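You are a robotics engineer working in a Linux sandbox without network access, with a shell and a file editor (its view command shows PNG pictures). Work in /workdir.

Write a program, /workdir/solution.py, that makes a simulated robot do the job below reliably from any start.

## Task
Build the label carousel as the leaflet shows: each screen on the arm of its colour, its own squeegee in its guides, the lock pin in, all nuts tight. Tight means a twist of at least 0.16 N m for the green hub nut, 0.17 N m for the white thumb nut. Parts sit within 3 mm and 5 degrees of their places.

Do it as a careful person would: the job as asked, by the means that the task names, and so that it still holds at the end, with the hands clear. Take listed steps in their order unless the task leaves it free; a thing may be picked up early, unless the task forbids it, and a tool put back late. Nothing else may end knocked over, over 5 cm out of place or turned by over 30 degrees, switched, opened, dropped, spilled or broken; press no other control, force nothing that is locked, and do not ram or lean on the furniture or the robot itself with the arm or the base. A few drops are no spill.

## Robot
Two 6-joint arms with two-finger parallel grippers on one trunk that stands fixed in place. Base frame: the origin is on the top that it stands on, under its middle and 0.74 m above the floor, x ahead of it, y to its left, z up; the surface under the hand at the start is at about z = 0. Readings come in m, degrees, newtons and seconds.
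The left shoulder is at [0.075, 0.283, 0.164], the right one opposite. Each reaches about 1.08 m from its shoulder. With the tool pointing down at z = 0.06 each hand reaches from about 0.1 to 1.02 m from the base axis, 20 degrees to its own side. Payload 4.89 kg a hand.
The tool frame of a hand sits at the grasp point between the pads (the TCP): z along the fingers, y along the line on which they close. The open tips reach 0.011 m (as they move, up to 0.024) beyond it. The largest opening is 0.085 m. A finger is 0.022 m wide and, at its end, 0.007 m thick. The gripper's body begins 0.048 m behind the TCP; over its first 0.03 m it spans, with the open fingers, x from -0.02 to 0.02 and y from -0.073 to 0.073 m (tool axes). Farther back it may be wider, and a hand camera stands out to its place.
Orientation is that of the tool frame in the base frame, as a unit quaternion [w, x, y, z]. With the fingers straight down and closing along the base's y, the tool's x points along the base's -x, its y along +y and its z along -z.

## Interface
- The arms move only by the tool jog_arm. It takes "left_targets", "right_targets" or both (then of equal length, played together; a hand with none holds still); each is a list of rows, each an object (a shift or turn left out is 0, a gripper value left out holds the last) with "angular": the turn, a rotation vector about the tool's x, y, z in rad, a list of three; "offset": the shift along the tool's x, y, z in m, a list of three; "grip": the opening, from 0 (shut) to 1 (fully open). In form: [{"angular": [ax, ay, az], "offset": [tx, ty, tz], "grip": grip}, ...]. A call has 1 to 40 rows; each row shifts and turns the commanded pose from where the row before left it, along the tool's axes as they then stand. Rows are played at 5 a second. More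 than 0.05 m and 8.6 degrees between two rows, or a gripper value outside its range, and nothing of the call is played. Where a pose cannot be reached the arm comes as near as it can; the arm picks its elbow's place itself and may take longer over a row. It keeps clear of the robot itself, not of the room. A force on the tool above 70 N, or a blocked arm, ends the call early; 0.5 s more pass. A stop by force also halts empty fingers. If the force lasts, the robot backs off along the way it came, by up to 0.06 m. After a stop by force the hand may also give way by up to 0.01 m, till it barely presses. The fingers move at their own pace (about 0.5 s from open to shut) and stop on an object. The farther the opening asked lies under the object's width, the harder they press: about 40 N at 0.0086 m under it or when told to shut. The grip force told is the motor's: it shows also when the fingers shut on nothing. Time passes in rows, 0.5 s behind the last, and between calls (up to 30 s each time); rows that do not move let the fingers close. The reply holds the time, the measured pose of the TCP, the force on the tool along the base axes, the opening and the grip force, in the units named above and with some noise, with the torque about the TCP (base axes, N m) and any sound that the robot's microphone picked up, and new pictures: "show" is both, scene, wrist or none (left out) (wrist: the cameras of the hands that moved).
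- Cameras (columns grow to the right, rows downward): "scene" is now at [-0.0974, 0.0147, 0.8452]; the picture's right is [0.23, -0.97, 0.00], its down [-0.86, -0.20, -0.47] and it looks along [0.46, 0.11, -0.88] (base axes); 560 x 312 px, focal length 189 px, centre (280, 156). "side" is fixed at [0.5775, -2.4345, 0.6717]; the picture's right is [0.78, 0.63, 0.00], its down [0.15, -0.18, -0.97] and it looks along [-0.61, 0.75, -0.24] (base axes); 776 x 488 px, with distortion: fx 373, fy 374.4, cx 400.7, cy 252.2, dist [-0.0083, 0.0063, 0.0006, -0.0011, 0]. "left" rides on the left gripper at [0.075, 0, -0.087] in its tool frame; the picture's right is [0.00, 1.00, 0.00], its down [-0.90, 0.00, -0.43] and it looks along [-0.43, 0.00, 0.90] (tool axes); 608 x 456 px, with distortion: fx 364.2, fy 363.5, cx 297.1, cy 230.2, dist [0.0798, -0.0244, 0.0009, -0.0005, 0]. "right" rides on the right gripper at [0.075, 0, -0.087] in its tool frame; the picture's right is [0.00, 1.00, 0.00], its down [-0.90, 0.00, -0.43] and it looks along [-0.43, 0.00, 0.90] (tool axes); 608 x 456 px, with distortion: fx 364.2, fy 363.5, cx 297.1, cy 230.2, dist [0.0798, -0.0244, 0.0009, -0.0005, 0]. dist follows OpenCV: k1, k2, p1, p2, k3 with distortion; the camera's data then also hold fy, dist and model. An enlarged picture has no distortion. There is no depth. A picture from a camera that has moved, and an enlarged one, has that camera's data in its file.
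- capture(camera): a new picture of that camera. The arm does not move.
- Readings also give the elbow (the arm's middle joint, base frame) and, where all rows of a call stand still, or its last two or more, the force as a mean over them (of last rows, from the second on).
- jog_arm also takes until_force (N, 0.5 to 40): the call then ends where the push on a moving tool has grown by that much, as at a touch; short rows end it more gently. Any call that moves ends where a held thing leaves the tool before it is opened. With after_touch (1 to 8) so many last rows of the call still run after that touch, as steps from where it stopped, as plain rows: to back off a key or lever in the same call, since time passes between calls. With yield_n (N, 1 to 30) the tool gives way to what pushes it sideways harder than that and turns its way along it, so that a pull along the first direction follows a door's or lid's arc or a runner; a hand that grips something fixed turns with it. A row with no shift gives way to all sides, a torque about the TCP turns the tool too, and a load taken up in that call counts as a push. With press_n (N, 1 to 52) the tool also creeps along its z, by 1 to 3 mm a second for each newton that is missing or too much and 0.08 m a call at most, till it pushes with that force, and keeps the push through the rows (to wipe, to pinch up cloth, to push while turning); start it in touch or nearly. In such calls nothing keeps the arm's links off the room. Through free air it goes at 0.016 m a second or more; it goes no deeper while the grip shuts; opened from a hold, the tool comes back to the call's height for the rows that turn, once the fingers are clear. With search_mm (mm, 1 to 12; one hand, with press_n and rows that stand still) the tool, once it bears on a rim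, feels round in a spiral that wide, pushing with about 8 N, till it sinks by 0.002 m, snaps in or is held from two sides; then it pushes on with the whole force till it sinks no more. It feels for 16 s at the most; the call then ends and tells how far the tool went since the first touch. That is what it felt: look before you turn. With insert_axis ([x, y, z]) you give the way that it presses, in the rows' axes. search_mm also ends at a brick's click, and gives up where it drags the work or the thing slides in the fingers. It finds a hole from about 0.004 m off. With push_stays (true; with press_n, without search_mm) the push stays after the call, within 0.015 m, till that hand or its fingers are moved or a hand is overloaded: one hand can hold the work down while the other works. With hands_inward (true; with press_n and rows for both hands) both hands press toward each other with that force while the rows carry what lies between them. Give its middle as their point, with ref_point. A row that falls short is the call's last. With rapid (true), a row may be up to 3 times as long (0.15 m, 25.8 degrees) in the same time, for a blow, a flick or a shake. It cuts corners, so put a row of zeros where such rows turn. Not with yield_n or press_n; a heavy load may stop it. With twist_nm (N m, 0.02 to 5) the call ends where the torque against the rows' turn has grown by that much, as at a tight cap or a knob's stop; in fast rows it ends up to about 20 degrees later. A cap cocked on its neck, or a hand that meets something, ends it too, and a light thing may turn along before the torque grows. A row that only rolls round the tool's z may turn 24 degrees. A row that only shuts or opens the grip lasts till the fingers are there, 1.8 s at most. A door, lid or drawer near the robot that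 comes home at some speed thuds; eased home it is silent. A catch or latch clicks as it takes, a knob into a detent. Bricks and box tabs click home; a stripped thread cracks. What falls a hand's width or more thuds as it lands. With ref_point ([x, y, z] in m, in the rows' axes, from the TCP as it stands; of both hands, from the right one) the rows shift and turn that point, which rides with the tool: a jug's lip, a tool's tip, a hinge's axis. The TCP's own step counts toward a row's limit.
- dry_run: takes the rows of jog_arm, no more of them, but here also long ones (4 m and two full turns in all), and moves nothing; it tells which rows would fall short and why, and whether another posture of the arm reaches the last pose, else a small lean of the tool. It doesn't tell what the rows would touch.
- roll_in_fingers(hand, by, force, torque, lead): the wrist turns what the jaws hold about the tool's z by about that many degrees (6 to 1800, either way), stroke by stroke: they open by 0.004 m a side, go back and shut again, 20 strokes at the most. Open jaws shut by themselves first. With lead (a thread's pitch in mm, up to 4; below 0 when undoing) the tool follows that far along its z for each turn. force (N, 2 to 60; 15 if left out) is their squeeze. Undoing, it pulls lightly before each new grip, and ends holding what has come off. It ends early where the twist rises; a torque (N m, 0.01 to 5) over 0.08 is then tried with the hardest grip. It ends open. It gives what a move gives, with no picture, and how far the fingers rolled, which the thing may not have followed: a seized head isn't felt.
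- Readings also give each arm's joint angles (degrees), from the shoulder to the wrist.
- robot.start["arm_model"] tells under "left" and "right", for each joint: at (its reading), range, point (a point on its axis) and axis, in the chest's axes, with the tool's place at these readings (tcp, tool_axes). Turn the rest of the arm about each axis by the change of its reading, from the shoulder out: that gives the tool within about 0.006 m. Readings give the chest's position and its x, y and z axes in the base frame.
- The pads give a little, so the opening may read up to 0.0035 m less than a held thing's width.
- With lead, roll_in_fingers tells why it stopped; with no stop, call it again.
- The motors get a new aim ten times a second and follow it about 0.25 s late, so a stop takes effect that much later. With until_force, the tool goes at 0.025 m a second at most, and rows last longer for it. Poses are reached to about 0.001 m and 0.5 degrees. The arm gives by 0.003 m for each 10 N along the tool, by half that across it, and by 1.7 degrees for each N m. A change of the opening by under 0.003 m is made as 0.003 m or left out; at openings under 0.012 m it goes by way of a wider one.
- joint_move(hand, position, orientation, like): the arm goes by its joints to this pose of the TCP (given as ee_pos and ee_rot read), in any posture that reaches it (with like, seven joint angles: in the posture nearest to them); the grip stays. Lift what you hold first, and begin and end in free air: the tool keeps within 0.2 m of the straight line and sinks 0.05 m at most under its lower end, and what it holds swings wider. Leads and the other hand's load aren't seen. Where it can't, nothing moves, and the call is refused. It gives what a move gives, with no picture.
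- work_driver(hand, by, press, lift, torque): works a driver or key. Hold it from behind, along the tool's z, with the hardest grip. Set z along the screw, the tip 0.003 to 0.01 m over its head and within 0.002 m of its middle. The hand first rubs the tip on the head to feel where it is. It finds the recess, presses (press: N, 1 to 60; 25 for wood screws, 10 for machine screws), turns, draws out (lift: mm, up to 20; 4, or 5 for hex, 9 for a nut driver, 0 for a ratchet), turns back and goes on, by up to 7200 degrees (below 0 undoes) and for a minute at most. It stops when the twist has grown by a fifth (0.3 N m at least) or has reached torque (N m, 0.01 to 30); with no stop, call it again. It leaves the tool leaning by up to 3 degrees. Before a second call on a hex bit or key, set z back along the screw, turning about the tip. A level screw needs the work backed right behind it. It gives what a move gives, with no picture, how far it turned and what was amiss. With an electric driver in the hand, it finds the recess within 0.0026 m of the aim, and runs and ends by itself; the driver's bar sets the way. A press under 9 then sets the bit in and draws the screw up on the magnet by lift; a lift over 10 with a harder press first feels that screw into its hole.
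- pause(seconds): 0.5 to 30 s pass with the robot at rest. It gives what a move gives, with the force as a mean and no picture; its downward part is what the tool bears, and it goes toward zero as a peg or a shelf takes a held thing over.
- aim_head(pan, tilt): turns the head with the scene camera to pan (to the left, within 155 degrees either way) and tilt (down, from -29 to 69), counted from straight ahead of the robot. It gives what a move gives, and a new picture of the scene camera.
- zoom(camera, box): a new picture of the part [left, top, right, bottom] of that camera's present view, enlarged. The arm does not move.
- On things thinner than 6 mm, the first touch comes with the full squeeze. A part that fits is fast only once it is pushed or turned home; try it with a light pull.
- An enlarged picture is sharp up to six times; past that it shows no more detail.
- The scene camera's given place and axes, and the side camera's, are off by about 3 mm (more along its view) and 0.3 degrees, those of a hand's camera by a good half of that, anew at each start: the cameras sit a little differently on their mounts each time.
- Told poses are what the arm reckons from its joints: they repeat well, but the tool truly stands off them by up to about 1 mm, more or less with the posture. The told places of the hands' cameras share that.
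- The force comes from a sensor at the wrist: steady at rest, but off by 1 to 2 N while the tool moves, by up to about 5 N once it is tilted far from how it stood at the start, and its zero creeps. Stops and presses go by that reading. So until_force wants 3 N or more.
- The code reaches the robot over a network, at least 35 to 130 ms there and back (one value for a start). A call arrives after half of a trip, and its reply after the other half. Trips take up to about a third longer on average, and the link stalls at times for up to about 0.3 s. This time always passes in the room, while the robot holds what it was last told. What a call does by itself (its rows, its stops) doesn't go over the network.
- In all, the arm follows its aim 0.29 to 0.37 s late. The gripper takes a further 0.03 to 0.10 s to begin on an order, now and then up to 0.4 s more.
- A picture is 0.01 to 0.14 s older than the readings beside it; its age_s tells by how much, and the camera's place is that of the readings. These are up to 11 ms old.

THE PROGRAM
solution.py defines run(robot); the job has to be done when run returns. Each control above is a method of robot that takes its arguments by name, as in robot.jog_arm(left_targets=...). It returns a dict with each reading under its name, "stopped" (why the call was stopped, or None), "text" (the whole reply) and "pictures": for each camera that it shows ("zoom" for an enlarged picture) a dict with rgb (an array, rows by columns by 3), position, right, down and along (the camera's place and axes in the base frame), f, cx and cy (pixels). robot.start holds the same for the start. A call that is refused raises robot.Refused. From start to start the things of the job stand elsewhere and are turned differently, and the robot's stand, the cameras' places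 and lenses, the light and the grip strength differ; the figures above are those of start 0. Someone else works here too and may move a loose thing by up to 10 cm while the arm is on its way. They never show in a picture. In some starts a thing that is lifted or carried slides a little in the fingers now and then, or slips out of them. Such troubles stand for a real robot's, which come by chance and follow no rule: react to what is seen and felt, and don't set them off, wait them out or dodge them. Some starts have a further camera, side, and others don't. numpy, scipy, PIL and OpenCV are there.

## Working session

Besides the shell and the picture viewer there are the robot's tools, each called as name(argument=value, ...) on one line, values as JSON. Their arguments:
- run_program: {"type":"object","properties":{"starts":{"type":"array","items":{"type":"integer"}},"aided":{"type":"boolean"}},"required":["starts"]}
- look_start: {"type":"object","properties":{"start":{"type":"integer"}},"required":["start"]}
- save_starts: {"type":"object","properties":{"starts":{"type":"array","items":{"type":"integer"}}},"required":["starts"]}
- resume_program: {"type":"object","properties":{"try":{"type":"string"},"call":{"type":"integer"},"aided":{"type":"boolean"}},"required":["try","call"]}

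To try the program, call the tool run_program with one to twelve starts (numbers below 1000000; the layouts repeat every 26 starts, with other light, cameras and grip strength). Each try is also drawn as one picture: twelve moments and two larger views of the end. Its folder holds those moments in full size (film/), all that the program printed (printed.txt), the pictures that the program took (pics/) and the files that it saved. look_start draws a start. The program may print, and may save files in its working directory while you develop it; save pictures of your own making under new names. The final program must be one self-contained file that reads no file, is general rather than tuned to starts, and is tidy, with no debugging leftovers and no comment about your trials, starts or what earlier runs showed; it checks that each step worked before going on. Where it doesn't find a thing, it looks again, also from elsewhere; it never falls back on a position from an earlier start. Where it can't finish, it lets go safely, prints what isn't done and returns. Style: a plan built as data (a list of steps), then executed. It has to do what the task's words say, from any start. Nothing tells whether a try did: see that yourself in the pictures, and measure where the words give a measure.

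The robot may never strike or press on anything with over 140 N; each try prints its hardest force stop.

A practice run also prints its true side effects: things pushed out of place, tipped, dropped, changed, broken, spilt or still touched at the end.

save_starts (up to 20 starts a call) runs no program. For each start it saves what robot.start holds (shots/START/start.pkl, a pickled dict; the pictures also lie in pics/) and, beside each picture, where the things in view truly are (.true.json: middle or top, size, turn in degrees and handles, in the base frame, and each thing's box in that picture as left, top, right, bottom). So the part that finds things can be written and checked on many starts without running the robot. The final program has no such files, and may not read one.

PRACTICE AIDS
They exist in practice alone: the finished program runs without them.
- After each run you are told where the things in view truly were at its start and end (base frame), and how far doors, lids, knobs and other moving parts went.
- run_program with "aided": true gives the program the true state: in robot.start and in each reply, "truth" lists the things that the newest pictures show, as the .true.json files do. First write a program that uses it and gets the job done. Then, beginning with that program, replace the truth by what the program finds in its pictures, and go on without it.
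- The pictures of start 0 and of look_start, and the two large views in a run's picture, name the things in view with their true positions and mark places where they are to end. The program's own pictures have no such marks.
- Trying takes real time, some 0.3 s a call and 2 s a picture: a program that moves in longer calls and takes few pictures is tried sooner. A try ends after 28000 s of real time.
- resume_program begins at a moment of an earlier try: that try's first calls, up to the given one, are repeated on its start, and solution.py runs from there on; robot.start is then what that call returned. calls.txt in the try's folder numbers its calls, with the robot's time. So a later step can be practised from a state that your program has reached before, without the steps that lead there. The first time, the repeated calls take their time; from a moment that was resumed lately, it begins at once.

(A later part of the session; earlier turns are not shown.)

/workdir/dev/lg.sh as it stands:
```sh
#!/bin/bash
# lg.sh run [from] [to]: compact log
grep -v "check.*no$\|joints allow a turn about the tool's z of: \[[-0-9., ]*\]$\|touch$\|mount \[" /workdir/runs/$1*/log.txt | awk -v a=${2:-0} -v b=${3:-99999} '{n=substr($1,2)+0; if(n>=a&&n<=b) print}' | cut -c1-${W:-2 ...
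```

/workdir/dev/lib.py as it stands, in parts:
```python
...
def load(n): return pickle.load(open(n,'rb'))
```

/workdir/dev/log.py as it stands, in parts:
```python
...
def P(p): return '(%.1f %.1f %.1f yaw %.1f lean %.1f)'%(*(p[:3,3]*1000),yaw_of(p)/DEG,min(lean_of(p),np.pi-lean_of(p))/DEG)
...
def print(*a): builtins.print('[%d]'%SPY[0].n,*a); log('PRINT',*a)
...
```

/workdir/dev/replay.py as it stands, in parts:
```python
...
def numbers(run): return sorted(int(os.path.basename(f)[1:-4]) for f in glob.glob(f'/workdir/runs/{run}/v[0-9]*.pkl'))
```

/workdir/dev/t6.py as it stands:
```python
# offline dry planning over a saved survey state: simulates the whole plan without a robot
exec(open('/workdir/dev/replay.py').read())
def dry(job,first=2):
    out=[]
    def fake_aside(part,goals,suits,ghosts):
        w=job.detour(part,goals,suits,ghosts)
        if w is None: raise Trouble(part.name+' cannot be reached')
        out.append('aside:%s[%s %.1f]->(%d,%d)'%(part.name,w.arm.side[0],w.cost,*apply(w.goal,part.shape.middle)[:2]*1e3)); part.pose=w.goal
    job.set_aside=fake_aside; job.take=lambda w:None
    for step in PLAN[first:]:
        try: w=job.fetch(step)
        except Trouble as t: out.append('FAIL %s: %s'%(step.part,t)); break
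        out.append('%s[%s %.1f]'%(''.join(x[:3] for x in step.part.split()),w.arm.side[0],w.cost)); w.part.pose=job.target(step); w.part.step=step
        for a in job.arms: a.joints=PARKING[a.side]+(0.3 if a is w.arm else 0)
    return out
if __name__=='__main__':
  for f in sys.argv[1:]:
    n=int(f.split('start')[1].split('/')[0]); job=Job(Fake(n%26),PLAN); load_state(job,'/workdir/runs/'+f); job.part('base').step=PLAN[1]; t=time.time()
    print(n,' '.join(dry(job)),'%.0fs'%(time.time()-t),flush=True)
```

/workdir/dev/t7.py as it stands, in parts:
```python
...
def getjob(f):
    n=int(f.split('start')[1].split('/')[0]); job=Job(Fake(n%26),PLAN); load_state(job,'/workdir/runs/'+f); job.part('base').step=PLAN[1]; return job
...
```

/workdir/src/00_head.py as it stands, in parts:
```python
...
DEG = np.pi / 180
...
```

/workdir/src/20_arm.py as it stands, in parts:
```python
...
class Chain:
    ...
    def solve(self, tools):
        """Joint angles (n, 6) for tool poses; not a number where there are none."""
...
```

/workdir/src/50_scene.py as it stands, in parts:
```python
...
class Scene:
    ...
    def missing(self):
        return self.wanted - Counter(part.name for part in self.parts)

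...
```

run_program(starts=[29,31,33,35,36,37,38,41,42])

```text
start 29: the program ran to its end; ended at 507 s after 153 calls; force stops 0; side effects: none; picture: runs/016_start29/film.png
truly, at the start (base frame, m): carousel base middle [0.339, 0.26, 0.047], turned -90.0 degrees; white platen middle [0.393, 0.096, 0.006], turned 113.0 degrees; brass bearing ring middle [0.236, -0.06, 0.004], turned 156.0 degrees; four-armed rotor middle [0.4, 0.498, 0.017], turned -90.0 degrees; white collar middle [0.665, -0.004, 0.004], turned -48.0 degrees; yellow screen middle [0.503, 0.112, 0.014], turned 1.0 degrees; small yellow squeegee middle [0.517, -0.019, 0.033], turned -90.0 degrees; red screen middle [0.219, 0.414, 0.014], turned -84.0 degrees; small red squeegee middle [0.449, -0.019, 0.033], turned -90.0 degrees; blue screen middle [0.525, 0.403, 0.014], turned 180.0 degrees; small blue squeegee middle [0.551, -0.019, 0.033], turned -90.0 degrees; black screen middle [0.275, 0.117, 0.014], turned 0.0 degrees; small black squeegee middle [0.483, -0.019, 0.033], turned -90.0 degrees; green hub nut middle [0.349, -0.037, 0.008], turned -154.0 degrees; white thumb nut middle [0.354, 0.173, 0.008], turned -130.0 degrees; white thumb nut middle [0.201, -0.001, 0.008], turned -33.0 degrees
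truly, at the end (base frame, m): carousel base middle [0.339, 0.26, 0.047], turned -90.0 degrees; white platen middle [0.393, 0.096, 0.006], turned 113.0 degrees; brass bearing ring middle [0.236, -0.06, 0.004], turned 156.0 degrees; four-armed rotor middle [0.4, 0.498, 0.017], turned -90.0 degrees; white collar middle [0.665, -0.004, 0.004], turned -48.0 degrees; yellow screen middle [0.503, 0.112, 0.014], turned 1.0 degrees; small yellow squeegee middle [0.517, -0.019, 0.033], turned -90.0 degrees; red screen middle [0.219, 0.414, 0.014], turned -84.0 degrees; small red squeegee middle [0.449, -0.019, 0.033], turned -90.0 degrees; blue screen middle [0.525, 0.403, 0.014], turned 180.0 degrees; small blue squeegee middle [0.551, -0.019, 0.033], turned -90.0 degrees; black screen middle [0.275, 0.117, 0.014], turned 0.0 degrees; small black squeegee middle [0.483, -0.019, 0.033], turned -90.0 degrees; orange lock pin middle [0.143, 0.235, 0.007], turned -162.0 degrees; white thumb nut middle [0.13, 0.16, 0.008], turned -5.0 degrees; white thumb nut middle [0.147, 0.073, 0.008], turned 117.0 degrees
[153] Traceback (most recent call last):
  File "solution.py", line 1780, in run
    job.get_ready(None); job.search()
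                         ~~~~~~~~~~^^
  File "solution.py", line 1149, in search
    raise Trouble("not to be seen: " + ", ".join(self.missing()))
<run_path>.Trouble: not to be seen: lock pin

start 31: the program ran to its end; ended at 494 s after 142 calls; force stops 0; side effects: none; picture: runs/016_start31/film.png
truly, at the start (base frame, m): carousel base middle [0.339, 0.26, 0.047], turned -90.0 degrees; white platen middle [0.1, 0.295, 0.006], turned -29.0 degrees; brass bearing ring middle [0.333, -0.024, 0.004], turned -1.0 degrees; four-armed rotor middle [0.4, 0.498, 0.017], turned -90.0 degrees; yellow screen middle [0.491, 0.11, 0.014], turned -2.0 degrees; small yellow squeegee middle [0.517, -0.019, 0.033], turned -90.0 degrees; red screen middle [0.275, 0.403, 0.014], turned 180.0 degrees; small red squeegee middle [0.449, -0.019, 0.033], turned -90.0 degrees; blue screen middle [0.525, 0.403, 0.014], turned 180.0 degrees; small blue squeegee middle [0.551, -0.019, 0.033], turned -90.0 degrees; black screen middle [0.33, 0.098, 0.014], turned -61.0 degrees; small black squeegee middle [0.483, -0.019, 0.033], turned -90.0 degrees; orange lock pin middle [0.376, 0.342, 0.007], turned -56.0 degrees; green hub nut middle [0.385, -0.041, 0.008], turned 8.0 degrees; white thumb nut middle [0.268, -0.06, 0.008], turned 59.0 degrees; white thumb nut middle [0.178, 0.013, 0.008], turned 113.0 degrees
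truly, at the end (base frame, m): carousel base middle [0.339, 0.26, 0.047], turned -90.0 degrees; white platen middle [0.1, 0.295, 0.006], turned -29.0 degrees; brass bearing ring middle [0.333, -0.024, 0.004], turned -1.0 degrees; four-armed rotor middle [0.4, 0.498, 0.017], turned -90.0 degrees; yellow screen middle [0.491, 0.11, 0.014], turned -2.0 degrees; small yellow squeegee middle [0.517, -0.019, 0.033], turned -90.0 degrees; red screen middle [0.275, 0.403, 0.014], turned 180.0 degrees; small red squeegee middle [0.449, -0.019, 0.033], turned -90.0 degrees; blue screen middle [0.525, 0.403, 0.014], turned 180.0 degrees; small blue squeegee middle [0.551, -0.019, 0.033], turned -90.0 degrees; black screen middle [0.33, 0.098, 0.014], turned -61.0 degrees; small black squeegee middle [0.483, -0.019, 0.033], turned -90.0 degrees; orange lock pin middle [0.376, 0.342, 0.007], turned -56.0 degrees; green hub nut middle [0.385, -0.041, 0.008], turned 8.0 degrees; white thumb nut middle [0.268, -0.06, 0.008], turned 59.0 degrees; light switch rocker middle [0.25, 0.585, 0.453], turned to 7.0 degrees (shut -7.0, open 7.0)
truly, parts that move: light switch rocker turns from -7 (shut) to 7 (open) degrees: 7 at the start, 7 to 7 on the way, 7 at the end
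[142] Traceback (most recent call last):
  File "solution.py", line 1780, in run
    job.get_ready(None); job.search()
                         ~~~~~~~~~~^^
  File "solution.py", line 1149, in search
    raise Trouble("not to be seen: " + ", ".join(self.missing()))
<run_path>.Trouble: not to be seen: lock pin

start 33: the program ran to its end; ended at 378 s after 118 calls; force stops 0; side effects: none; picture: runs/016_start33/film.png
truly, at the start (base frame, m): carousel base middle [0.347, 0.37, 0.047], turned -87.0 degrees; white platen middle [0.416, 0.267, 0.006], turned -86.0 degrees; brass bearing ring middle [0.396, 0.179, 0.004], turned -114.0 degrees; four-armed rotor middle [0.367, 0.588, 0.017], turned -88.0 degrees; white collar middle [0.304, 0.015, 0.004], turned 160.0 degrees; yellow screen middle [0.506, 0.174, 0.014], turned 88.0 degrees; small yellow squeegee middle [0.517, 0.081, 0.033], turned -90.0 degrees; red screen middle [0.176, 0.546, 0.014], turned -123.0 degrees; small red squeegee middle [0.449, 0.081, 0.033], turned -90.0 degrees; blue screen middle [0.526, 0.525, 0.014], turned -175.0 degrees; small blue squeegee middle [0.551, 0.081, 0.033], turned -90.0 degrees; black screen middle [0.297, 0.15, 0.014], turned -11.0 degrees; small black squeegee middle [0.483, 0.081, 0.033], turned -90.0 degrees; orange lock pin middle [0.501, 0.402, 0.007], turned -17.0 degrees; green hub nut middle [0.189, 0.176, 0.008], turned 177.0 degrees; white thumb nut middle [0.248, 0.267, 0.008], turned 176.0 degrees
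truly, at the end (base frame, m): carousel base middle [0.347, 0.37, 0.047], turned -87.0 degrees; white platen middle [0.416, 0.267, 0.006], turned -86.0 degrees; brass bearing ring middle [0.396, 0.179, 0.004], turned -114.0 degrees; four-armed rotor middle [0.367, 0.588, 0.017], turned -88.0 degrees; white collar middle [0.304, 0.015, 0.004], turned 160.0 degrees; yellow screen middle [0.506, 0.174, 0.014], turned 88.0 degrees; small yellow squeegee middle [0.517, 0.081, 0.033], turned -90.0 degrees; red screen middle [0.176, 0.546, 0.014], turned -123.0 degrees; small red squeegee middle [0.449, 0.081, 0.033], turned -90.0 degrees; blue screen middle [0.526, 0.525, 0.014], turned -175.0 degrees; small blue squeegee middle [0.551, 0.081, 0.033], turned -90.0 degrees; black screen middle [0.297, 0.15, 0.014], turned -11.0 degrees; small black squeegee middle [0.483, 0.081, 0.033], turned -90.0 degrees; orange lock pin middle [0.501, 0.402, 0.007], turned -17.0 degrees; green hub nut middle [0.189, 0.176, 0.008], turned 177.0 degrees; white thumb nut middle [0.186, 0.423, 0.008], turned 46.0 degrees
[118] Traceback (most recent call last):
  File "solution.py", line 1780, in run
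    job.get_ready(None); job.search()
                         ~~~~~~~~~~^^
  File "solution.py", line 1144, in search
    self.travel(arm, poses[best])
    ~~~~~~~~~~~^^^^^^^^^^^^^^^^^^
  File "solution.py", line 1022, in travel
    self._travel(arm, goal)
    ~~~~~~~~~~~~^^^^^^^^^^^
  File "solution.py", line 1035, in _travel
    risen, above = (self._clear_of(pose, near, far) for pose in (arm.pose, goal))
    ^^^^^^^^^^^^
  File "solution.py", line 1035, in <genexpr>
    risen, above = (self._clear_of(pose, near, far) for pose in (arm.pose, goal))
                    ~~~~~~~~~~~~~~^^^^^^^^^^^^^^^^^
  File "solution.py", line 1053, in _clear_of
    raise Trouble("there is no room for the hand")
<run_path>.Trouble: there is no room for the hand

start 35: the program ran to its end; ended at 237 s after 76 calls; force stops 0; side effects: none; picture: runs/016_start35/film.png
truly, at the start (base frame, m): carousel base middle [0.345, 0.211, 0.047], turned -91.0 degrees; white platen middle [0.524, 0.215, 0.006], turned -81.0 degrees; brass bearing ring middle [0.35, 0.099, 0.004], turned -149.0 degrees; four-armed rotor middle [0.4, 0.448, 0.017], turned -90.0 degrees; yellow screen middle [0.473, 0.072, 0.014], turned -115.0 degrees; small yellow squeegee middle [0.517, -0.069, 0.033], turned -90.0 degrees; red screen middle [0.275, 0.353, 0.014], turned 180.0 degrees; small red squeegee middle [0.449, -0.069, 0.033], turned -90.0 degrees; blue screen middle [0.537, 0.363, 0.014], turned -179.0 degrees; small blue squeegee middle [0.551, -0.069, 0.033], turned -90.0 degrees; black screen middle [0.14, 0.208, 0.014], turned 179.0 degrees; small black squeegee middle [0.483, -0.069, 0.033], turned -90.0 degrees; orange lock pin middle [0.413, 0.345, 0.007],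 turned 57.0 degrees; green hub nut middle [0.292, 0.014, 0.008], turned 159.0 degrees; white thumb nut middle [0.244, -0.177, 0.008], turned 149.0 degrees; carousel leaflet middle [0.692, 0.21, 0.133], turned -90.0 degrees
truly, at the end (base frame, m): carousel base middle [0.345, 0.211, 0.047], turned -91.0 degrees; white platen middle [0.524, 0.215, 0.006], turned -81.0 degrees; brass bearing ring middle [0.35, 0.099, 0.004], turned -149.0 degrees; four-armed rotor middle [0.4, 0.448, 0.017], turned -90.0 degrees; yellow screen middle [0.473, 0.072, 0.014], turned -115.0 degrees; small yellow squeegee middle [0.517, -0.069, 0.033], turned -90.0 degrees; red screen middle [0.275, 0.353, 0.014], turned 180.0 degrees; small red squeegee middle [0.449, -0.069, 0.033], turned -90.0 degrees; blue screen middle [0.537, 0.363, 0.014], turned -179.0 degrees; small blue squeegee middle [0.551, -0.069, 0.033], turned -90.0 degrees; black screen middle [0.14, 0.208, 0.014], turned 179.0 degrees; small black squeegee middle [0.483, -0.069, 0.033], turned -90.0 degrees; orange lock pin middle [0.413, 0.345, 0.007], turned 57.0 degrees; green hub nut middle [0.292, 0.014, 0.008], turned 159.0 degrees; exposure tube middle [0.415, -0.14, 0.02], turned -90.0 degrees; exposure tube middle [0.415, -0.178, 0.02], turned -90.0 degrees
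truly, parts that move: light switch rocker turns from -7 (shut) to 7 (open) degrees: 7 at the start, 7 to 7 on the way, 7 at the end
[76] Traceback (most recent call last):
  File "solution.py", line 1780, in run
    job.get_ready(None); job.search()
                         ~~~~~~~~~~^^
  File "solution.py", line 1144, in search
    self.travel(arm, poses[best])
    ~~~~~~~~~~~^^^^^^^^^^^^^^^^^^
  File "solution.py", line 1022, in travel
    self._travel(arm, goal)
    ~~~~~~~~~~~~^^^^^^^^^^^
  File "solution.py", line 1039, in _travel
    arm.reach(line(arm.pose, risen) + [risen] + arm.sweep(postures) + line(above, goal, STRIDE / 2))
    ~~~~~~~~~^^^^^^^^^^^^^^^^^^^^^^^^^^^^^^^^^^^^^^^^^^^^^^^^^^^^^^^^^^^^^^^^^^^^^^^^^^^^^^^^^^^^^^^
  File "solution.py", line 848, in reach
    raise Trouble(f"the {self.side} arm did not get where it was sent ({stopped or 'out of reach'})")
<run_path>.Trouble: the left arm did not get where it was sent (out of reach)

start 36: the program ran to its end; ended at 452 s after 141 calls; force stops 0; side effects: none; picture: runs/016_start36/film.png
truly, at the start (base frame, m): carousel base middle [0.339, 0.46, 0.047], turned -90.0 degrees; white platen middle [0.374, 0.354, 0.006], turned -92.0 degrees; brass bearing ring middle [0.339, 0.184, 0.004], turned -176.0 degrees; four-armed rotor middle [0.373, 0.695, 0.017], turned 94.0 degrees; white collar middle [0.255, 0.088, 0.004], turned -174.0 degrees; yellow screen middle [0.525, 0.317, 0.014], turned 0.0 degrees; small yellow squeegee middle [0.517, 0.181, 0.033], turned -90.0 degrees; red screen middle [0.143, 0.593, 0.014], turned -28.0 degrees; small red squeegee middle [0.449, 0.181, 0.033], turned -90.0 degrees; blue screen middle [0.52, 0.6, 0.014], turned 177.0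 degrees; small blue squeegee middle [0.551, 0.181, 0.033], turned -90.0 degrees; black screen middle [0.203, 0.337, 0.014], turned 100.0 degrees; small black squeegee middle [0.483, 0.181, 0.033], turned -90.0 degrees; orange lock pin middle [0.494, 0.493, 0.007], turned 53.0 degrees; green hub nut middle [0.257, 0.225, 0.008], turned -86.0 degrees; white thumb nut middle [0.617, 0.21, 0.008], turned -31.0 degrees
truly, at the end (base frame, m): carousel base middle [0.339, 0.46, 0.047], turned -90.0 degrees; white platen middle [0.374, 0.354, 0.006], turned -92.0 degrees; brass bearing ring middle [0.339, 0.184, 0.004], turned -176.0 degrees; four-armed rotor middle [0.373, 0.695, 0.017], turned 94.0 degrees; white collar middle [0.255, 0.088, 0.004], turned -174.0 degrees; yellow screen middle [0.525, 0.317, 0.014], turned 0.0 degrees; small yellow squeegee middle [0.517, 0.181, 0.033], turned -90.0 degrees; red screen middle [0.143, 0.593, 0.014], turned -28.0 degrees; small red squeegee middle [0.449, 0.181, 0.033], turned -90.0 degrees; blue screen middle [0.52, 0.6, 0.014], turned 177.0 degrees; small blue squeegee middle [0.551, 0.181, 0.033], turned -90.0 degrees; black screen middle [0.203, 0.337, 0.014], turned 100.0 degrees; small black squeegee middle [0.483, 0.181, 0.033], turned -90.0 degrees; orange lock pin middle [0.494, 0.493, 0.007], turned 53.0 degrees; green hub nut middle [0.257, 0.225, 0.008], turned -86.0 degrees; white thumb nut middle [0.617, 0.21, 0.008], turned -31.0 degrees
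[141] Traceback (most recent call last):
  File "solution.py", line 1780, in run
    job.get_ready(None); job.search()
                         ~~~~~~~~~~^^
  File "solution.py", line 1149, in search
    raise Trouble("not to be seen: " + ", ".join(self.missing()))
<run_path>.Trouble: not to be seen: lock pin

start 37: the program ran to its end; ended at 136 s after 53 calls; force stops 0; side effects: none; picture: runs/016_start37/film.png
truly, at the start (base frame, m): carousel base middle [0.313, 0.364, 0.047], turned -91.0 degrees; white platen middle [0.378, 0.219, 0.006], turned 168.0 degrees; brass bearing ring middle [0.353, 0.076, 0.004], turned -152.0 degrees; four-armed rotor middle [0.356, 0.597, 0.017], turned -91.0 degrees; white collar middle [0.53, 0.008, 0.004], turned -92.0 degrees; yellow screen middle [0.515, 0.231, 0.014], turned -4.0 degrees; small yellow squeegee middle [0.517, 0.081, 0.033], turned -90.0 degrees; red screen middle [0.173, 0.57, 0.014], turned 55.0 degrees; small red squeegee middle [0.449, 0.081, 0.033], turned -90.0 degrees; blue screen middle [0.531, 0.476, 0.014], turned 176.0 degrees; small blue squeegee middle [0.551, 0.081, 0.033], turned -90.0 degrees; black screen middle [0.275, 0.217, 0.014], turned 0.0 degrees; small black squeegee middle [0.483, 0.081, 0.033], turned -90.0 degrees; orange lock pin middle [0.517, 0.351, 0.007], turned -43.0 degrees; green hub nut middle [0.269, 0.049, 0.008], turned 144.0 degrees; white thumb nut middle [0.598, 0.035, 0.008], turned 159.0 degrees
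truly, at the end (base frame, m): carousel base middle [0.313, 0.364, 0.047], turned -91.0 degrees; white platen middle [0.378, 0.219, 0.006], turned 168.0 degrees; four-armed rotor middle [0.356, 0.597, 0.017], turned -91.0 degrees; yellow screen middle [0.515, 0.231, 0.014], turned -4.0 degrees; small yellow squeegee middle [0.517, 0.081, 0.033], turned -90.0 degrees; red screen middle [0.173, 0.57, 0.014], turned 55.0 degrees; small red squeegee middle [0.449, 0.081, 0.033], turned -90.0 degrees; blue screen middle [0.531, 0.476, 0.014], turned 176.0 degrees; small blue squeegee middle [0.551, 0.081, 0.033], turned -90.0 degrees; black screen middle [0.275, 0.217, 0.014], turned 0.0 degrees; small black squeegee middle [0.483, 0.081, 0.033], turned -90.0 degrees; orange lock pin middle [0.517, 0.351, 0.007], turned -43.0 degrees; lamp starter middle [0.307, -0.15, 0.035], turned -90.0 degrees; exposure box leaflet middle [0.692, -0.3, 0.133], turned -90.0 degrees; lamp starter middle [0.307, -0.202, 0.035], turned -90.0 degrees
[53] Traceback (most recent call last):
  File "solution.py", line 1780, in run
    job.get_ready(None); job.search()
                         ~~~~~~~~~~^^
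  File "solution.py", line 1144, in search
    self.travel(arm, poses[best])
    ~~~~~~~~~~~^^^^^^^^^^^^^^^^^^
  File "solution.py", line 1022, in travel
    self._travel(arm, goal)
    ~~~~~~~~~~~~^^^^^^^^^^^
  File "solution.py", line 1039, in _travel
    arm.reach(line(arm.pose, risen) + [risen] + arm.sweep(postures) + line(above, goal, STRIDE / 2))
    ~~~~~~~~~^^^^^^^^^^^^^^^^^^^^^^^^^^^^^^^^^^^^^^^^^^^^^^^^^^^^^^^^^^^^^^^^^^^^^^^^^^^^^^^^^^^^^^^
  File "solution.py", line 848, in reach
    raise Trouble(f"the {self.side} arm did not get where it was sent ({stopped or 'out of reach'})")
<run_path>.Trouble: the left arm did not get where it was sent (out of reach)

start 38: the program ran to its end; ended at 489 s after 147 calls; force stops 0; side effects: none; picture: runs/016_start38/film.png
truly, at the start (base frame, m): carousel base middle [0.339, 0.26, 0.047], turned -90.0 degrees; white platen middle [0.143, 0.068, 0.006], turned 59.0 degrees; brass bearing ring middle [0.635, -0.018, 0.004], turned 149.0 degrees; four-armed rotor middle [0.4, 0.498, 0.017], turned -90.0 degrees; white collar middle [0.442, 0.159, 0.004], turned -26.0 degrees; yellow screen middle [0.438, 0.075, 0.014], turned -91.0 degrees; small yellow squeegee middle [0.517, -0.019, 0.033], turned -90.0 degrees; red screen middle [0.239, 0.449, 0.014], turned 24.0 degrees; small red squeegee middle [0.449, -0.019, 0.033], turned -90.0 degrees; blue screen middle [0.528, 0.387, 0.014], turned 179.0 degrees; small blue squeegee middle [0.551, -0.019, 0.033], turned -90.0 degrees; black screen middle [0.275, 0.117, 0.014], turned 0.0 degrees; small black squeegee middle [0.483, -0.019, 0.033], turned -90.0 degrees; orange lock pin middle [0.487, 0.259, 0.007], turned -9.0 degrees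; white thumb nut middle [0.55, 0.216, 0.008], turned -108.0 degrees; carousel leaflet middle [0.694, 0.243, 0.133], turned -90.0 degrees
truly, at the end (base frame, m): carousel base middle [0.339, 0.26, 0.047], turned -90.0 degrees; white platen middle [0.143, 0.068, 0.006], turned 59.0 degrees; brass bearing ring middle [0.635, -0.018, 0.004], turned 149.0 degrees; four-armed rotor middle [0.4, 0.498, 0.017], turned -90.0 degrees; white collar middle [0.442, 0.159, 0.004], turned -26.0 degrees; yellow screen middle [0.438, 0.075, 0.014], turned -91.0 degrees; small yellow squeegee middle [0.517, -0.019, 0.033], turned -90.0 degrees; red screen middle [0.239, 0.449, 0.014], turned 24.0 degrees; small red squeegee middle [0.449, -0.019, 0.033], turned -90.0 degrees; blue screen middle [0.528, 0.387, 0.014], turned 179.0 degrees; small blue squeegee middle [0.551, -0.019, 0.033], turned -90.0 degrees; black screen middle [0.275, 0.117, 0.014], turned 0.0 degrees; small black squeegee middle [0.483, -0.019, 0.033], turned -90.0 degrees; orange lock pin middle [0.487, 0.259, 0.007], turned -9.0 degrees; white thumb nut middle [0.55, 0.216, 0.008], turned -108.0 degrees; white thumb nut middle [0.189, 0.199, 0.008], turned -140.0 degrees
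truly, parts that move: light switch rocker turns from -7 (shut) to 7 (open) degrees: 7 at the start, 7 to 7 on the way, 7 at the end
[147] Traceback (most recent call last):
  File "solution.py", line 1780, in run
    job.get_ready(None); job.search()
                         ~~~~~~~~~~^^
  File "solution.py", line 1149, in search
    raise Trouble("not to be seen: " + ", ".join(self.missing()))
<run_path>.Trouble: not to be seen: lock pin

start 41: the program ran to its end; ended at 380 s after 118 calls; force stops 0; side effects: none; picture: runs/016_start41/film.png
truly, at the start (base frame, m): carousel base middle [0.339, 0.36, 0.047], turned -90.0 degrees; white platen middle [0.165, 0.494, 0.006], turned 12.0 degrees; brass bearing ring middle [0.124, 0.099, 0.004], turned 103.0 degrees; four-armed rotor middle [0.4, 0.598, 0.017], turned -90.0 degrees; white collar middle [0.199, 0.13, 0.004], turned 139.0 degrees; yellow screen middle [0.454, 0.223, 0.014], turned 79.0 degrees; small yellow squeegee middle [0.517, 0.081, 0.033], turned -90.0 degrees; red screen middle [0.269, 0.504, 0.014], turned 179.0 degrees; small red squeegee middle [0.449, 0.081, 0.033], turned -90.0 degrees; blue screen middle [0.521, 0.422, 0.014], turned 177.0 degrees; small blue squeegee middle [0.551, 0.081, 0.033], turned -90.0 degrees; black screen middle [0.285, 0.217, 0.014], turned 2.0 degrees; small black squeegee middle [0.483, 0.081, 0.033], turned -90.0 degrees; orange lock pin middle [0.523, 0.637, 0.007], turned -9.0 degrees; green hub nut middle [0.696, 0.092, 0.008], turned -76.0 degrees; white thumb nut middle [0.164, 0.019, 0.008], turned 147.0 degrees
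truly, at the end (base frame, m): carousel base middle [0.339, 0.36, 0.047], turned -90.0 degrees; white platen middle [0.165, 0.494, 0.006], turned 12.0 degrees; brass bearing ring middle [0.124, 0.099, 0.004], turned 103.0 degrees; four-armed rotor middle [0.4, 0.598, 0.017], turned -90.0 degrees; white collar middle [0.199, 0.13, 0.004], turned 139.0 degrees; yellow screen middle [0.454, 0.223, 0.014], turned 79.0 degrees; small yellow squeegee middle [0.517, 0.081, 0.033], turned -90.0 degrees; red screen middle [0.269, 0.504, 0.014], turned 179.0 degrees; small red squeegee middle [0.449, 0.081, 0.033], turned -90.0 degrees; blue screen middle [0.521, 0.422, 0.014], turned 177.0 degrees; small blue squeegee middle [0.551, 0.081, 0.033], turned -90.0 degrees; black screen middle [0.285, 0.217, 0.014], turned 2.0 degrees; small black squeegee middle [0.483, 0.081, 0.033], turned -90.0 degrees; orange lock pin middle [0.523, 0.637, 0.007], turned -9.0 degrees; green hub nut middle [0.696, 0.092, 0.008], turned -76.0 degrees; white thumb nut middle [0.094, 0.196, 0.008], turned -57.0 degrees
[118] Traceback (most recent call last):
  File "solution.py", line 1780, in run
    job.get_ready(None); job.search()
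                         ~~~~~~~~~~^^
  File "solution.py", line 1144, in search
    self.travel(arm, poses[best])
    ~~~~~~~~~~~^^^^^^^^^^^^^^^^^^
  File "solution.py", line 1022, in travel
    self._travel(arm, goal)
    ~~~~~~~~~~~~^^^^^^^^^^^
  File "solution.py", line 1035, in _travel
    risen, above = (self._clear_of(pose, near, far) for pose in (arm.pose, goal))
    ^^^^^^^^^^^^
  File "solution.py", line 1035, in <genexpr>
    risen, above = (self._clear_of(pose, near, far) for pose in (arm.pose, goal))
                    ~~~~~~~~~~~~~~^^^^^^^^^^^^^^^^^
  File "solution.py", line 1053, in _clear_of
    raise Trouble("there is no room for the hand")
<run_path>.Trouble: there is no room for the hand

start 42: the program ran to its end; ended at 342 s after 129 calls; force stops 0; side effects: none; picture: runs/016_start42/film.png
truly, at the start (base frame, m): carousel base middle [0.345, 0.318, 0.047], turned -92.0 degrees; white platen middle [0.407, 0.197, 0.006], turned -84.0 degrees; brass bearing ring middle [0.377, 0.067, 0.004], turned -89.0 degrees; four-armed rotor middle [0.4, 0.548, 0.017], turned -90.0 degrees; white collar middle [0.532, 0.294, 0.004], turned 94.0 degrees; yellow screen middle [0.525, 0.181, 0.014], turned 7.0 degrees; small yellow squeegee middle [0.517, 0.031, 0.033], turned -90.0 degrees; red screen middle [0.24, 0.539, 0.014], turned -25.0 degrees; small red squeegee middle [0.449, 0.031, 0.033], turned -90.0 degrees; blue screen middle [0.534, 0.438, 0.014], turned 179.0 degrees; small blue squeegee middle [0.551, 0.031, 0.033], turned -90.0 degrees; black screen middle [0.288, 0.167, 0.014], turned 1.0 degrees; small black squeegee middle [0.483, 0.031, 0.033], turned -90.0 degrees; green hub nut middle [0.53, -0.045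, 0.008], turned -12.0 degrees; white thumb nut middle [0.639, 0.046, 0.008], turned -101.0 degrees; white thumb nut middle [0.609, -0.05, 0.008], turned 110.0 degrees
truly, at the end (base frame, m): carousel base middle [0.345, 0.318, 0.047], turned -92.0 degrees; white platen middle [0.407, 0.197, 0.006], turned -84.0 degrees; four-armed rotor middle [0.4, 0.548, 0.017], turned -90.0 degrees; white collar middle [0.532, 0.294, 0.004], turned 94.0 degrees; yellow screen middle [0.525, 0.181, 0.014], turned 7.0 degrees; small yellow squeegee middle [0.517, 0.031, 0.033], turned -90.0 degrees; red screen middle [0.24, 0.539, 0.014], turned -25.0 degrees; small red squeegee middle [0.449, 0.031, 0.033], turned -90.0 degrees; blue screen middle [0.534, 0.438, 0.014], turned 179.0 degrees; small blue squeegee middle [0.551, 0.031, 0.033], turned -90.0 degrees; black screen middle [0.288, 0.167, 0.014], turned 1.0 degrees; small black squeegee middle [0.483, 0.031, 0.033], turned -90.0 degrees; white thumb nut middle [0.198, 0.083, 0.008], turned 148.0 degrees; white thumb nut middle [0.102, -0.053, 0.008], turned 55.0 degrees; lamp starter middle [0.307, -0.2, 0.035], turned -90.0 degrees; lamp starter middle [0.307, -0.252, 0.035], turned -90.0 degrees
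[129] Traceback (most recent call last):
  File "solution.py", line 1780, in run
    job.get_ready(None); job.search()
                         ~~~~~~~~~~^^
  File "solution.py", line 1144, in search
    self.travel(arm, poses[best])
    ~~~~~~~~~~~^^^^^^^^^^^^^^^^^^
  File "solution.py", line 1022, in travel
    self._travel(arm, goal)
    ~~~~~~~~~~~~^^^^^^^^^^^
  File "solution.py", line 1039, in _travel
    arm.reach(line(arm.pose, risen) + [risen] + arm.sweep(postures) + line(above, goal, STRIDE / 2))
    ~~~~~~~~~^^^^^^^^^^^^^^^^^^^^^^^^^^^^^^^^^^^^^^^^^^^^^^^^^^^^^^^^^^^^^^^^^^^^^^^^^^^^^^^^^^^^^^^
  File "solution.py", line 848, in reach
    raise Trouble(f"the {self.side} arm did not get where it was sent ({stopped or 'out of reach'})")
<run_path>.Trouble: the right arm did not get where it was sent (out of reach)
```

```bash
cd /workdir
for n in 35 37 42 33 41; do echo == $n; dev/lg.sh 016_start$n | grep -v "check\|^ *File\|\^\^\|~~" | head -5 | cut -c1-400; tail -3 runs/016_start$n/calls.txt; done; ls runs/016_start37 | head -80 | tr '\n' ' '
```

```text
== 35
[76 t237 c70]      > jog_arm {} left hand out of reach, approached as far as the arm can: row 20 (row 20: the arm would meet the other arm; short by 0.004 m and 0.0 degrees)
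[76 t237 c70] PRINT Traceback (most recent call last):
    job.get_ready(None); job.search()
    self.travel(arm, poses[best])
    self._travel(arm, goal)
74 230.7 s jog_arm
75 230.7 s zoom
76 237.1 s jog_arm
== 37
[52 t135 c43]      > jog_arm {} left hand out of reach, approached as far as the arm can: row 27 (row 27: the arm would meet the robot's body; short by 0.021 m and 5.0 degrees)
[53 t136 c43]      > jog_arm {} left hand out of reach, approached as far as the arm can: row 1 (row 1: the arm would meet the robot's body; short by 0.02 m and 5.0 degrees)
[53 t136 c43] PRINT Traceback (most recent call last):
    job.get_ready(None); job.search()
    self.travel(arm, poses[best])
51 128.7 s zoom
52 135.2 s jog_arm
53 136.1 s jog_arm
== 42
[128 t339 c139]      > jog_arm {} right hand out of reach, approached as far as the arm can: row 6 (row 6: the arm would meet the robot's body; short by 0.015 m and 7.0 degrees)
[129 t342 c139] PRINT Traceback (most recent call last):
    job.get_ready(None); job.search()
    self.travel(arm, poses[best])
    self._travel(arm, goal)
127 335.3 s zoom
128 339.0 s jog_arm
129 341.6 s jog_arm
== 33
[118 t378 c92] PRINT Traceback (most recent call last):
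    job.get_ready(None); job.search()
    self.travel(arm, poses[best])
    self._travel(arm, goal)
    risen, above = (self._clear_of(pose, near, far) for pose in (arm.pose, goal))
116 375.3 s jog_arm
117 377.9 s jog_arm
118 377.9 s zoom
== 41
[118 t379 c93] PRINT Traceback (most recent call last):
    job.get_ready(None); job.search()
    self.travel(arm, poses[best])
    self._travel(arm, goal)
    risen, above = (self._clear_of(pose, near, far) for pose in (arm.pose, goal))
116 376.8 s jog_arm
117 379.4 s jog_arm
118 379.5 s zoom
calls.txt film film.png log.txt o029_bearing_ring.jpg o030_black_screen.jpg o031_platen.jpg o032_yellow_screen.jpg o033_base.jpg o034_rotor.jpg o035_hub_nut.jpg o036_collar.jpg o037_collar.jpg o038_collar.jpg o039_thumb_nut.jpg o040_thumb_nut.jpg o041_collar.jpg o042_thumb_nut.jpg o043_thumb_nut.jpg o046_collar.jpg o047_thumb_nut.jpg o050_blue_screen.jpg o051_red_screen.jpg pics printed.txt solution.py state_0.pkl v002.pkl v005.pkl v007.pkl v009.pkl v011.pkl v013.pkl v017.pkl v019.pkl v021.pkl v023.pkl v026.pkl v028.pkl v029.pkl v030.pkl v031.pkl v032.pkl v033.pkl v034.pkl v035.pkl v036.pkl v037.pkl v038.pkl v039.pkl v040.pkl v041.pkl v042.pkl v043.pkl v045.pkl v046.pkl v047.pkl v049.pkl v050.pkl v051.pkl 
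```

```bash
cd /workdir && grep -h "mount" runs/016_start*/log.txt | awk '{print $(NF-1)}' | paste - - - - - | head -20; cat > /tmp/q.py <<'E'
exec(open('/workdir/dev/t7.py').read().split("if __name__=='__main__':\n    job=get")[0])
for n in (35,37,42,33,41):
    r='016_start%d'%n; job=getjob(r+'/state_0.pkl'); print(n,P(job.room),dict(job.missing()))
    seen=None
    for k in numbers(r)[10:]:
        d=load(f'/workdir/runs/{r}/v{k:03d}.pkl')
        if seen is None or not np.allclose(seen,d['tool'],atol=2e-3): last=(k,d['side'],P(d['tool']),(job.arms[d['side']=='left'].chain.solve(d['tool'])[0]/DEG).round())
        seen=d['tool']
    print('   last look',last)
E
python3 /tmp/q.py
```

```text
0.89	0.74	0.89	0.89	0.89
0.88	0.88	0.37	0.88	0.38
0.88	0.88	0.58	0.88	0.88
0.88	0.42	0.88	0.46	0.88
0.88	0.58	0.60	0.88	0.88
0.89	0.89	0.38	0.89	0.38
0.90	0.59	0.90	0.44	0.90
0.85	0.85	0.38	0.85	0.52
0.87	0.87	0.87	0.87	0.87
0.89	0.89	0.89	0.54	0.54
0.90	0.90	0.90	0.90	0.90
0.89	0.89	0.89	0.89	0.89
0.86	0.86	0.86	0.86	0.86
0.89	0.74	0.89	0.41	0.57
0.88	0.63	0.60	0.62	0.88
0.89	0.73	0.89	0.42	0.89
0.86	0.85	0.85	0.86	0.86
0.88	0.88	0.66	0.88	0.55
35 (499.7 -68.5 0.0 yaw 0.3 lean 0.0) {'lock pin': 1}
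   last look (75, 'left', '(569.9 336.5 198.3 yaw 90.1 lean 24.3)', array([  5.,   9., 105., 112., 114., -84.]))
37 (499.4 81.4 0.0 yaw 0.3 lean 0.0) {'lock pin': 1}
   last look (49, 'left', '(428.6 488.6 338.7 yaw 90.2 lean 24.1)', array([ -17.,  -20.,  112.,   99.,  113., -108.]))
42 (500.3 30.8 0.0 yaw -0.2 lean 0.0) {'lock pin': 1, 'thumb nut': 1}
   last look (124, 'right', '(-4.1 -118.0 197.9 yaw 45.3 lean 23.9)', array([  90.,  -33.,  143.,  127.,  107., -138.]))
33 (499.9 81.5 0.0 yaw -0.0 lean 0.0) {'lock pin': 1}
   last look (118, 'right', '(199.4 -1.5 259.7 yaw 45.1 lean 3.9)', array([  54.,  -11.,  113.,  107.,   90., -171.]))
41 (500.3 81.4 0.0 yaw -0.1 lean 0.0) {'lock pin': 1}
   last look (118, 'right', '(200.6 -1.9 259.6 yaw 45.3 lean 4.1)', array([  54.,  -10.,  113.,  107.,   91., -171.]))
```

```bash
cd /workdir; ls; ls src dev; wc -l src/*.py
```

```text
dev
pics
runs
shots
solution.py
src
start0
dev:
base.py
build.py
dims.py
kin0.py
lg.sh
lib.py
log.py
mont.py
plan_lib.py
r1.py
r2.py
rect.py
replay.py
t1.py
t2.py
t3.py
t4.py
t5.py
t6.py
t7.py
truth.py
x.py

src:
00_head.py
10_shapes.py
15_kit.py
20_arm.py
30_vision.py
35_find.py
40_hands.py
50_scene.py
60_ways.py
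65_carry.py
70_job.py
90_plan.py
  100 src/00_head.py
  127 src/10_shapes.py
   88 src/15_kit.py
  236 src/20_arm.py
  156 src/30_vision.py
   87 src/35_find.py
  122 src/40_hands.py
  258 src/50_scene.py
  122 src/60_ways.py
  124 src/65_carry.py
  232 src/70_job.py
   32 src/90_plan.py
 1684 total
```

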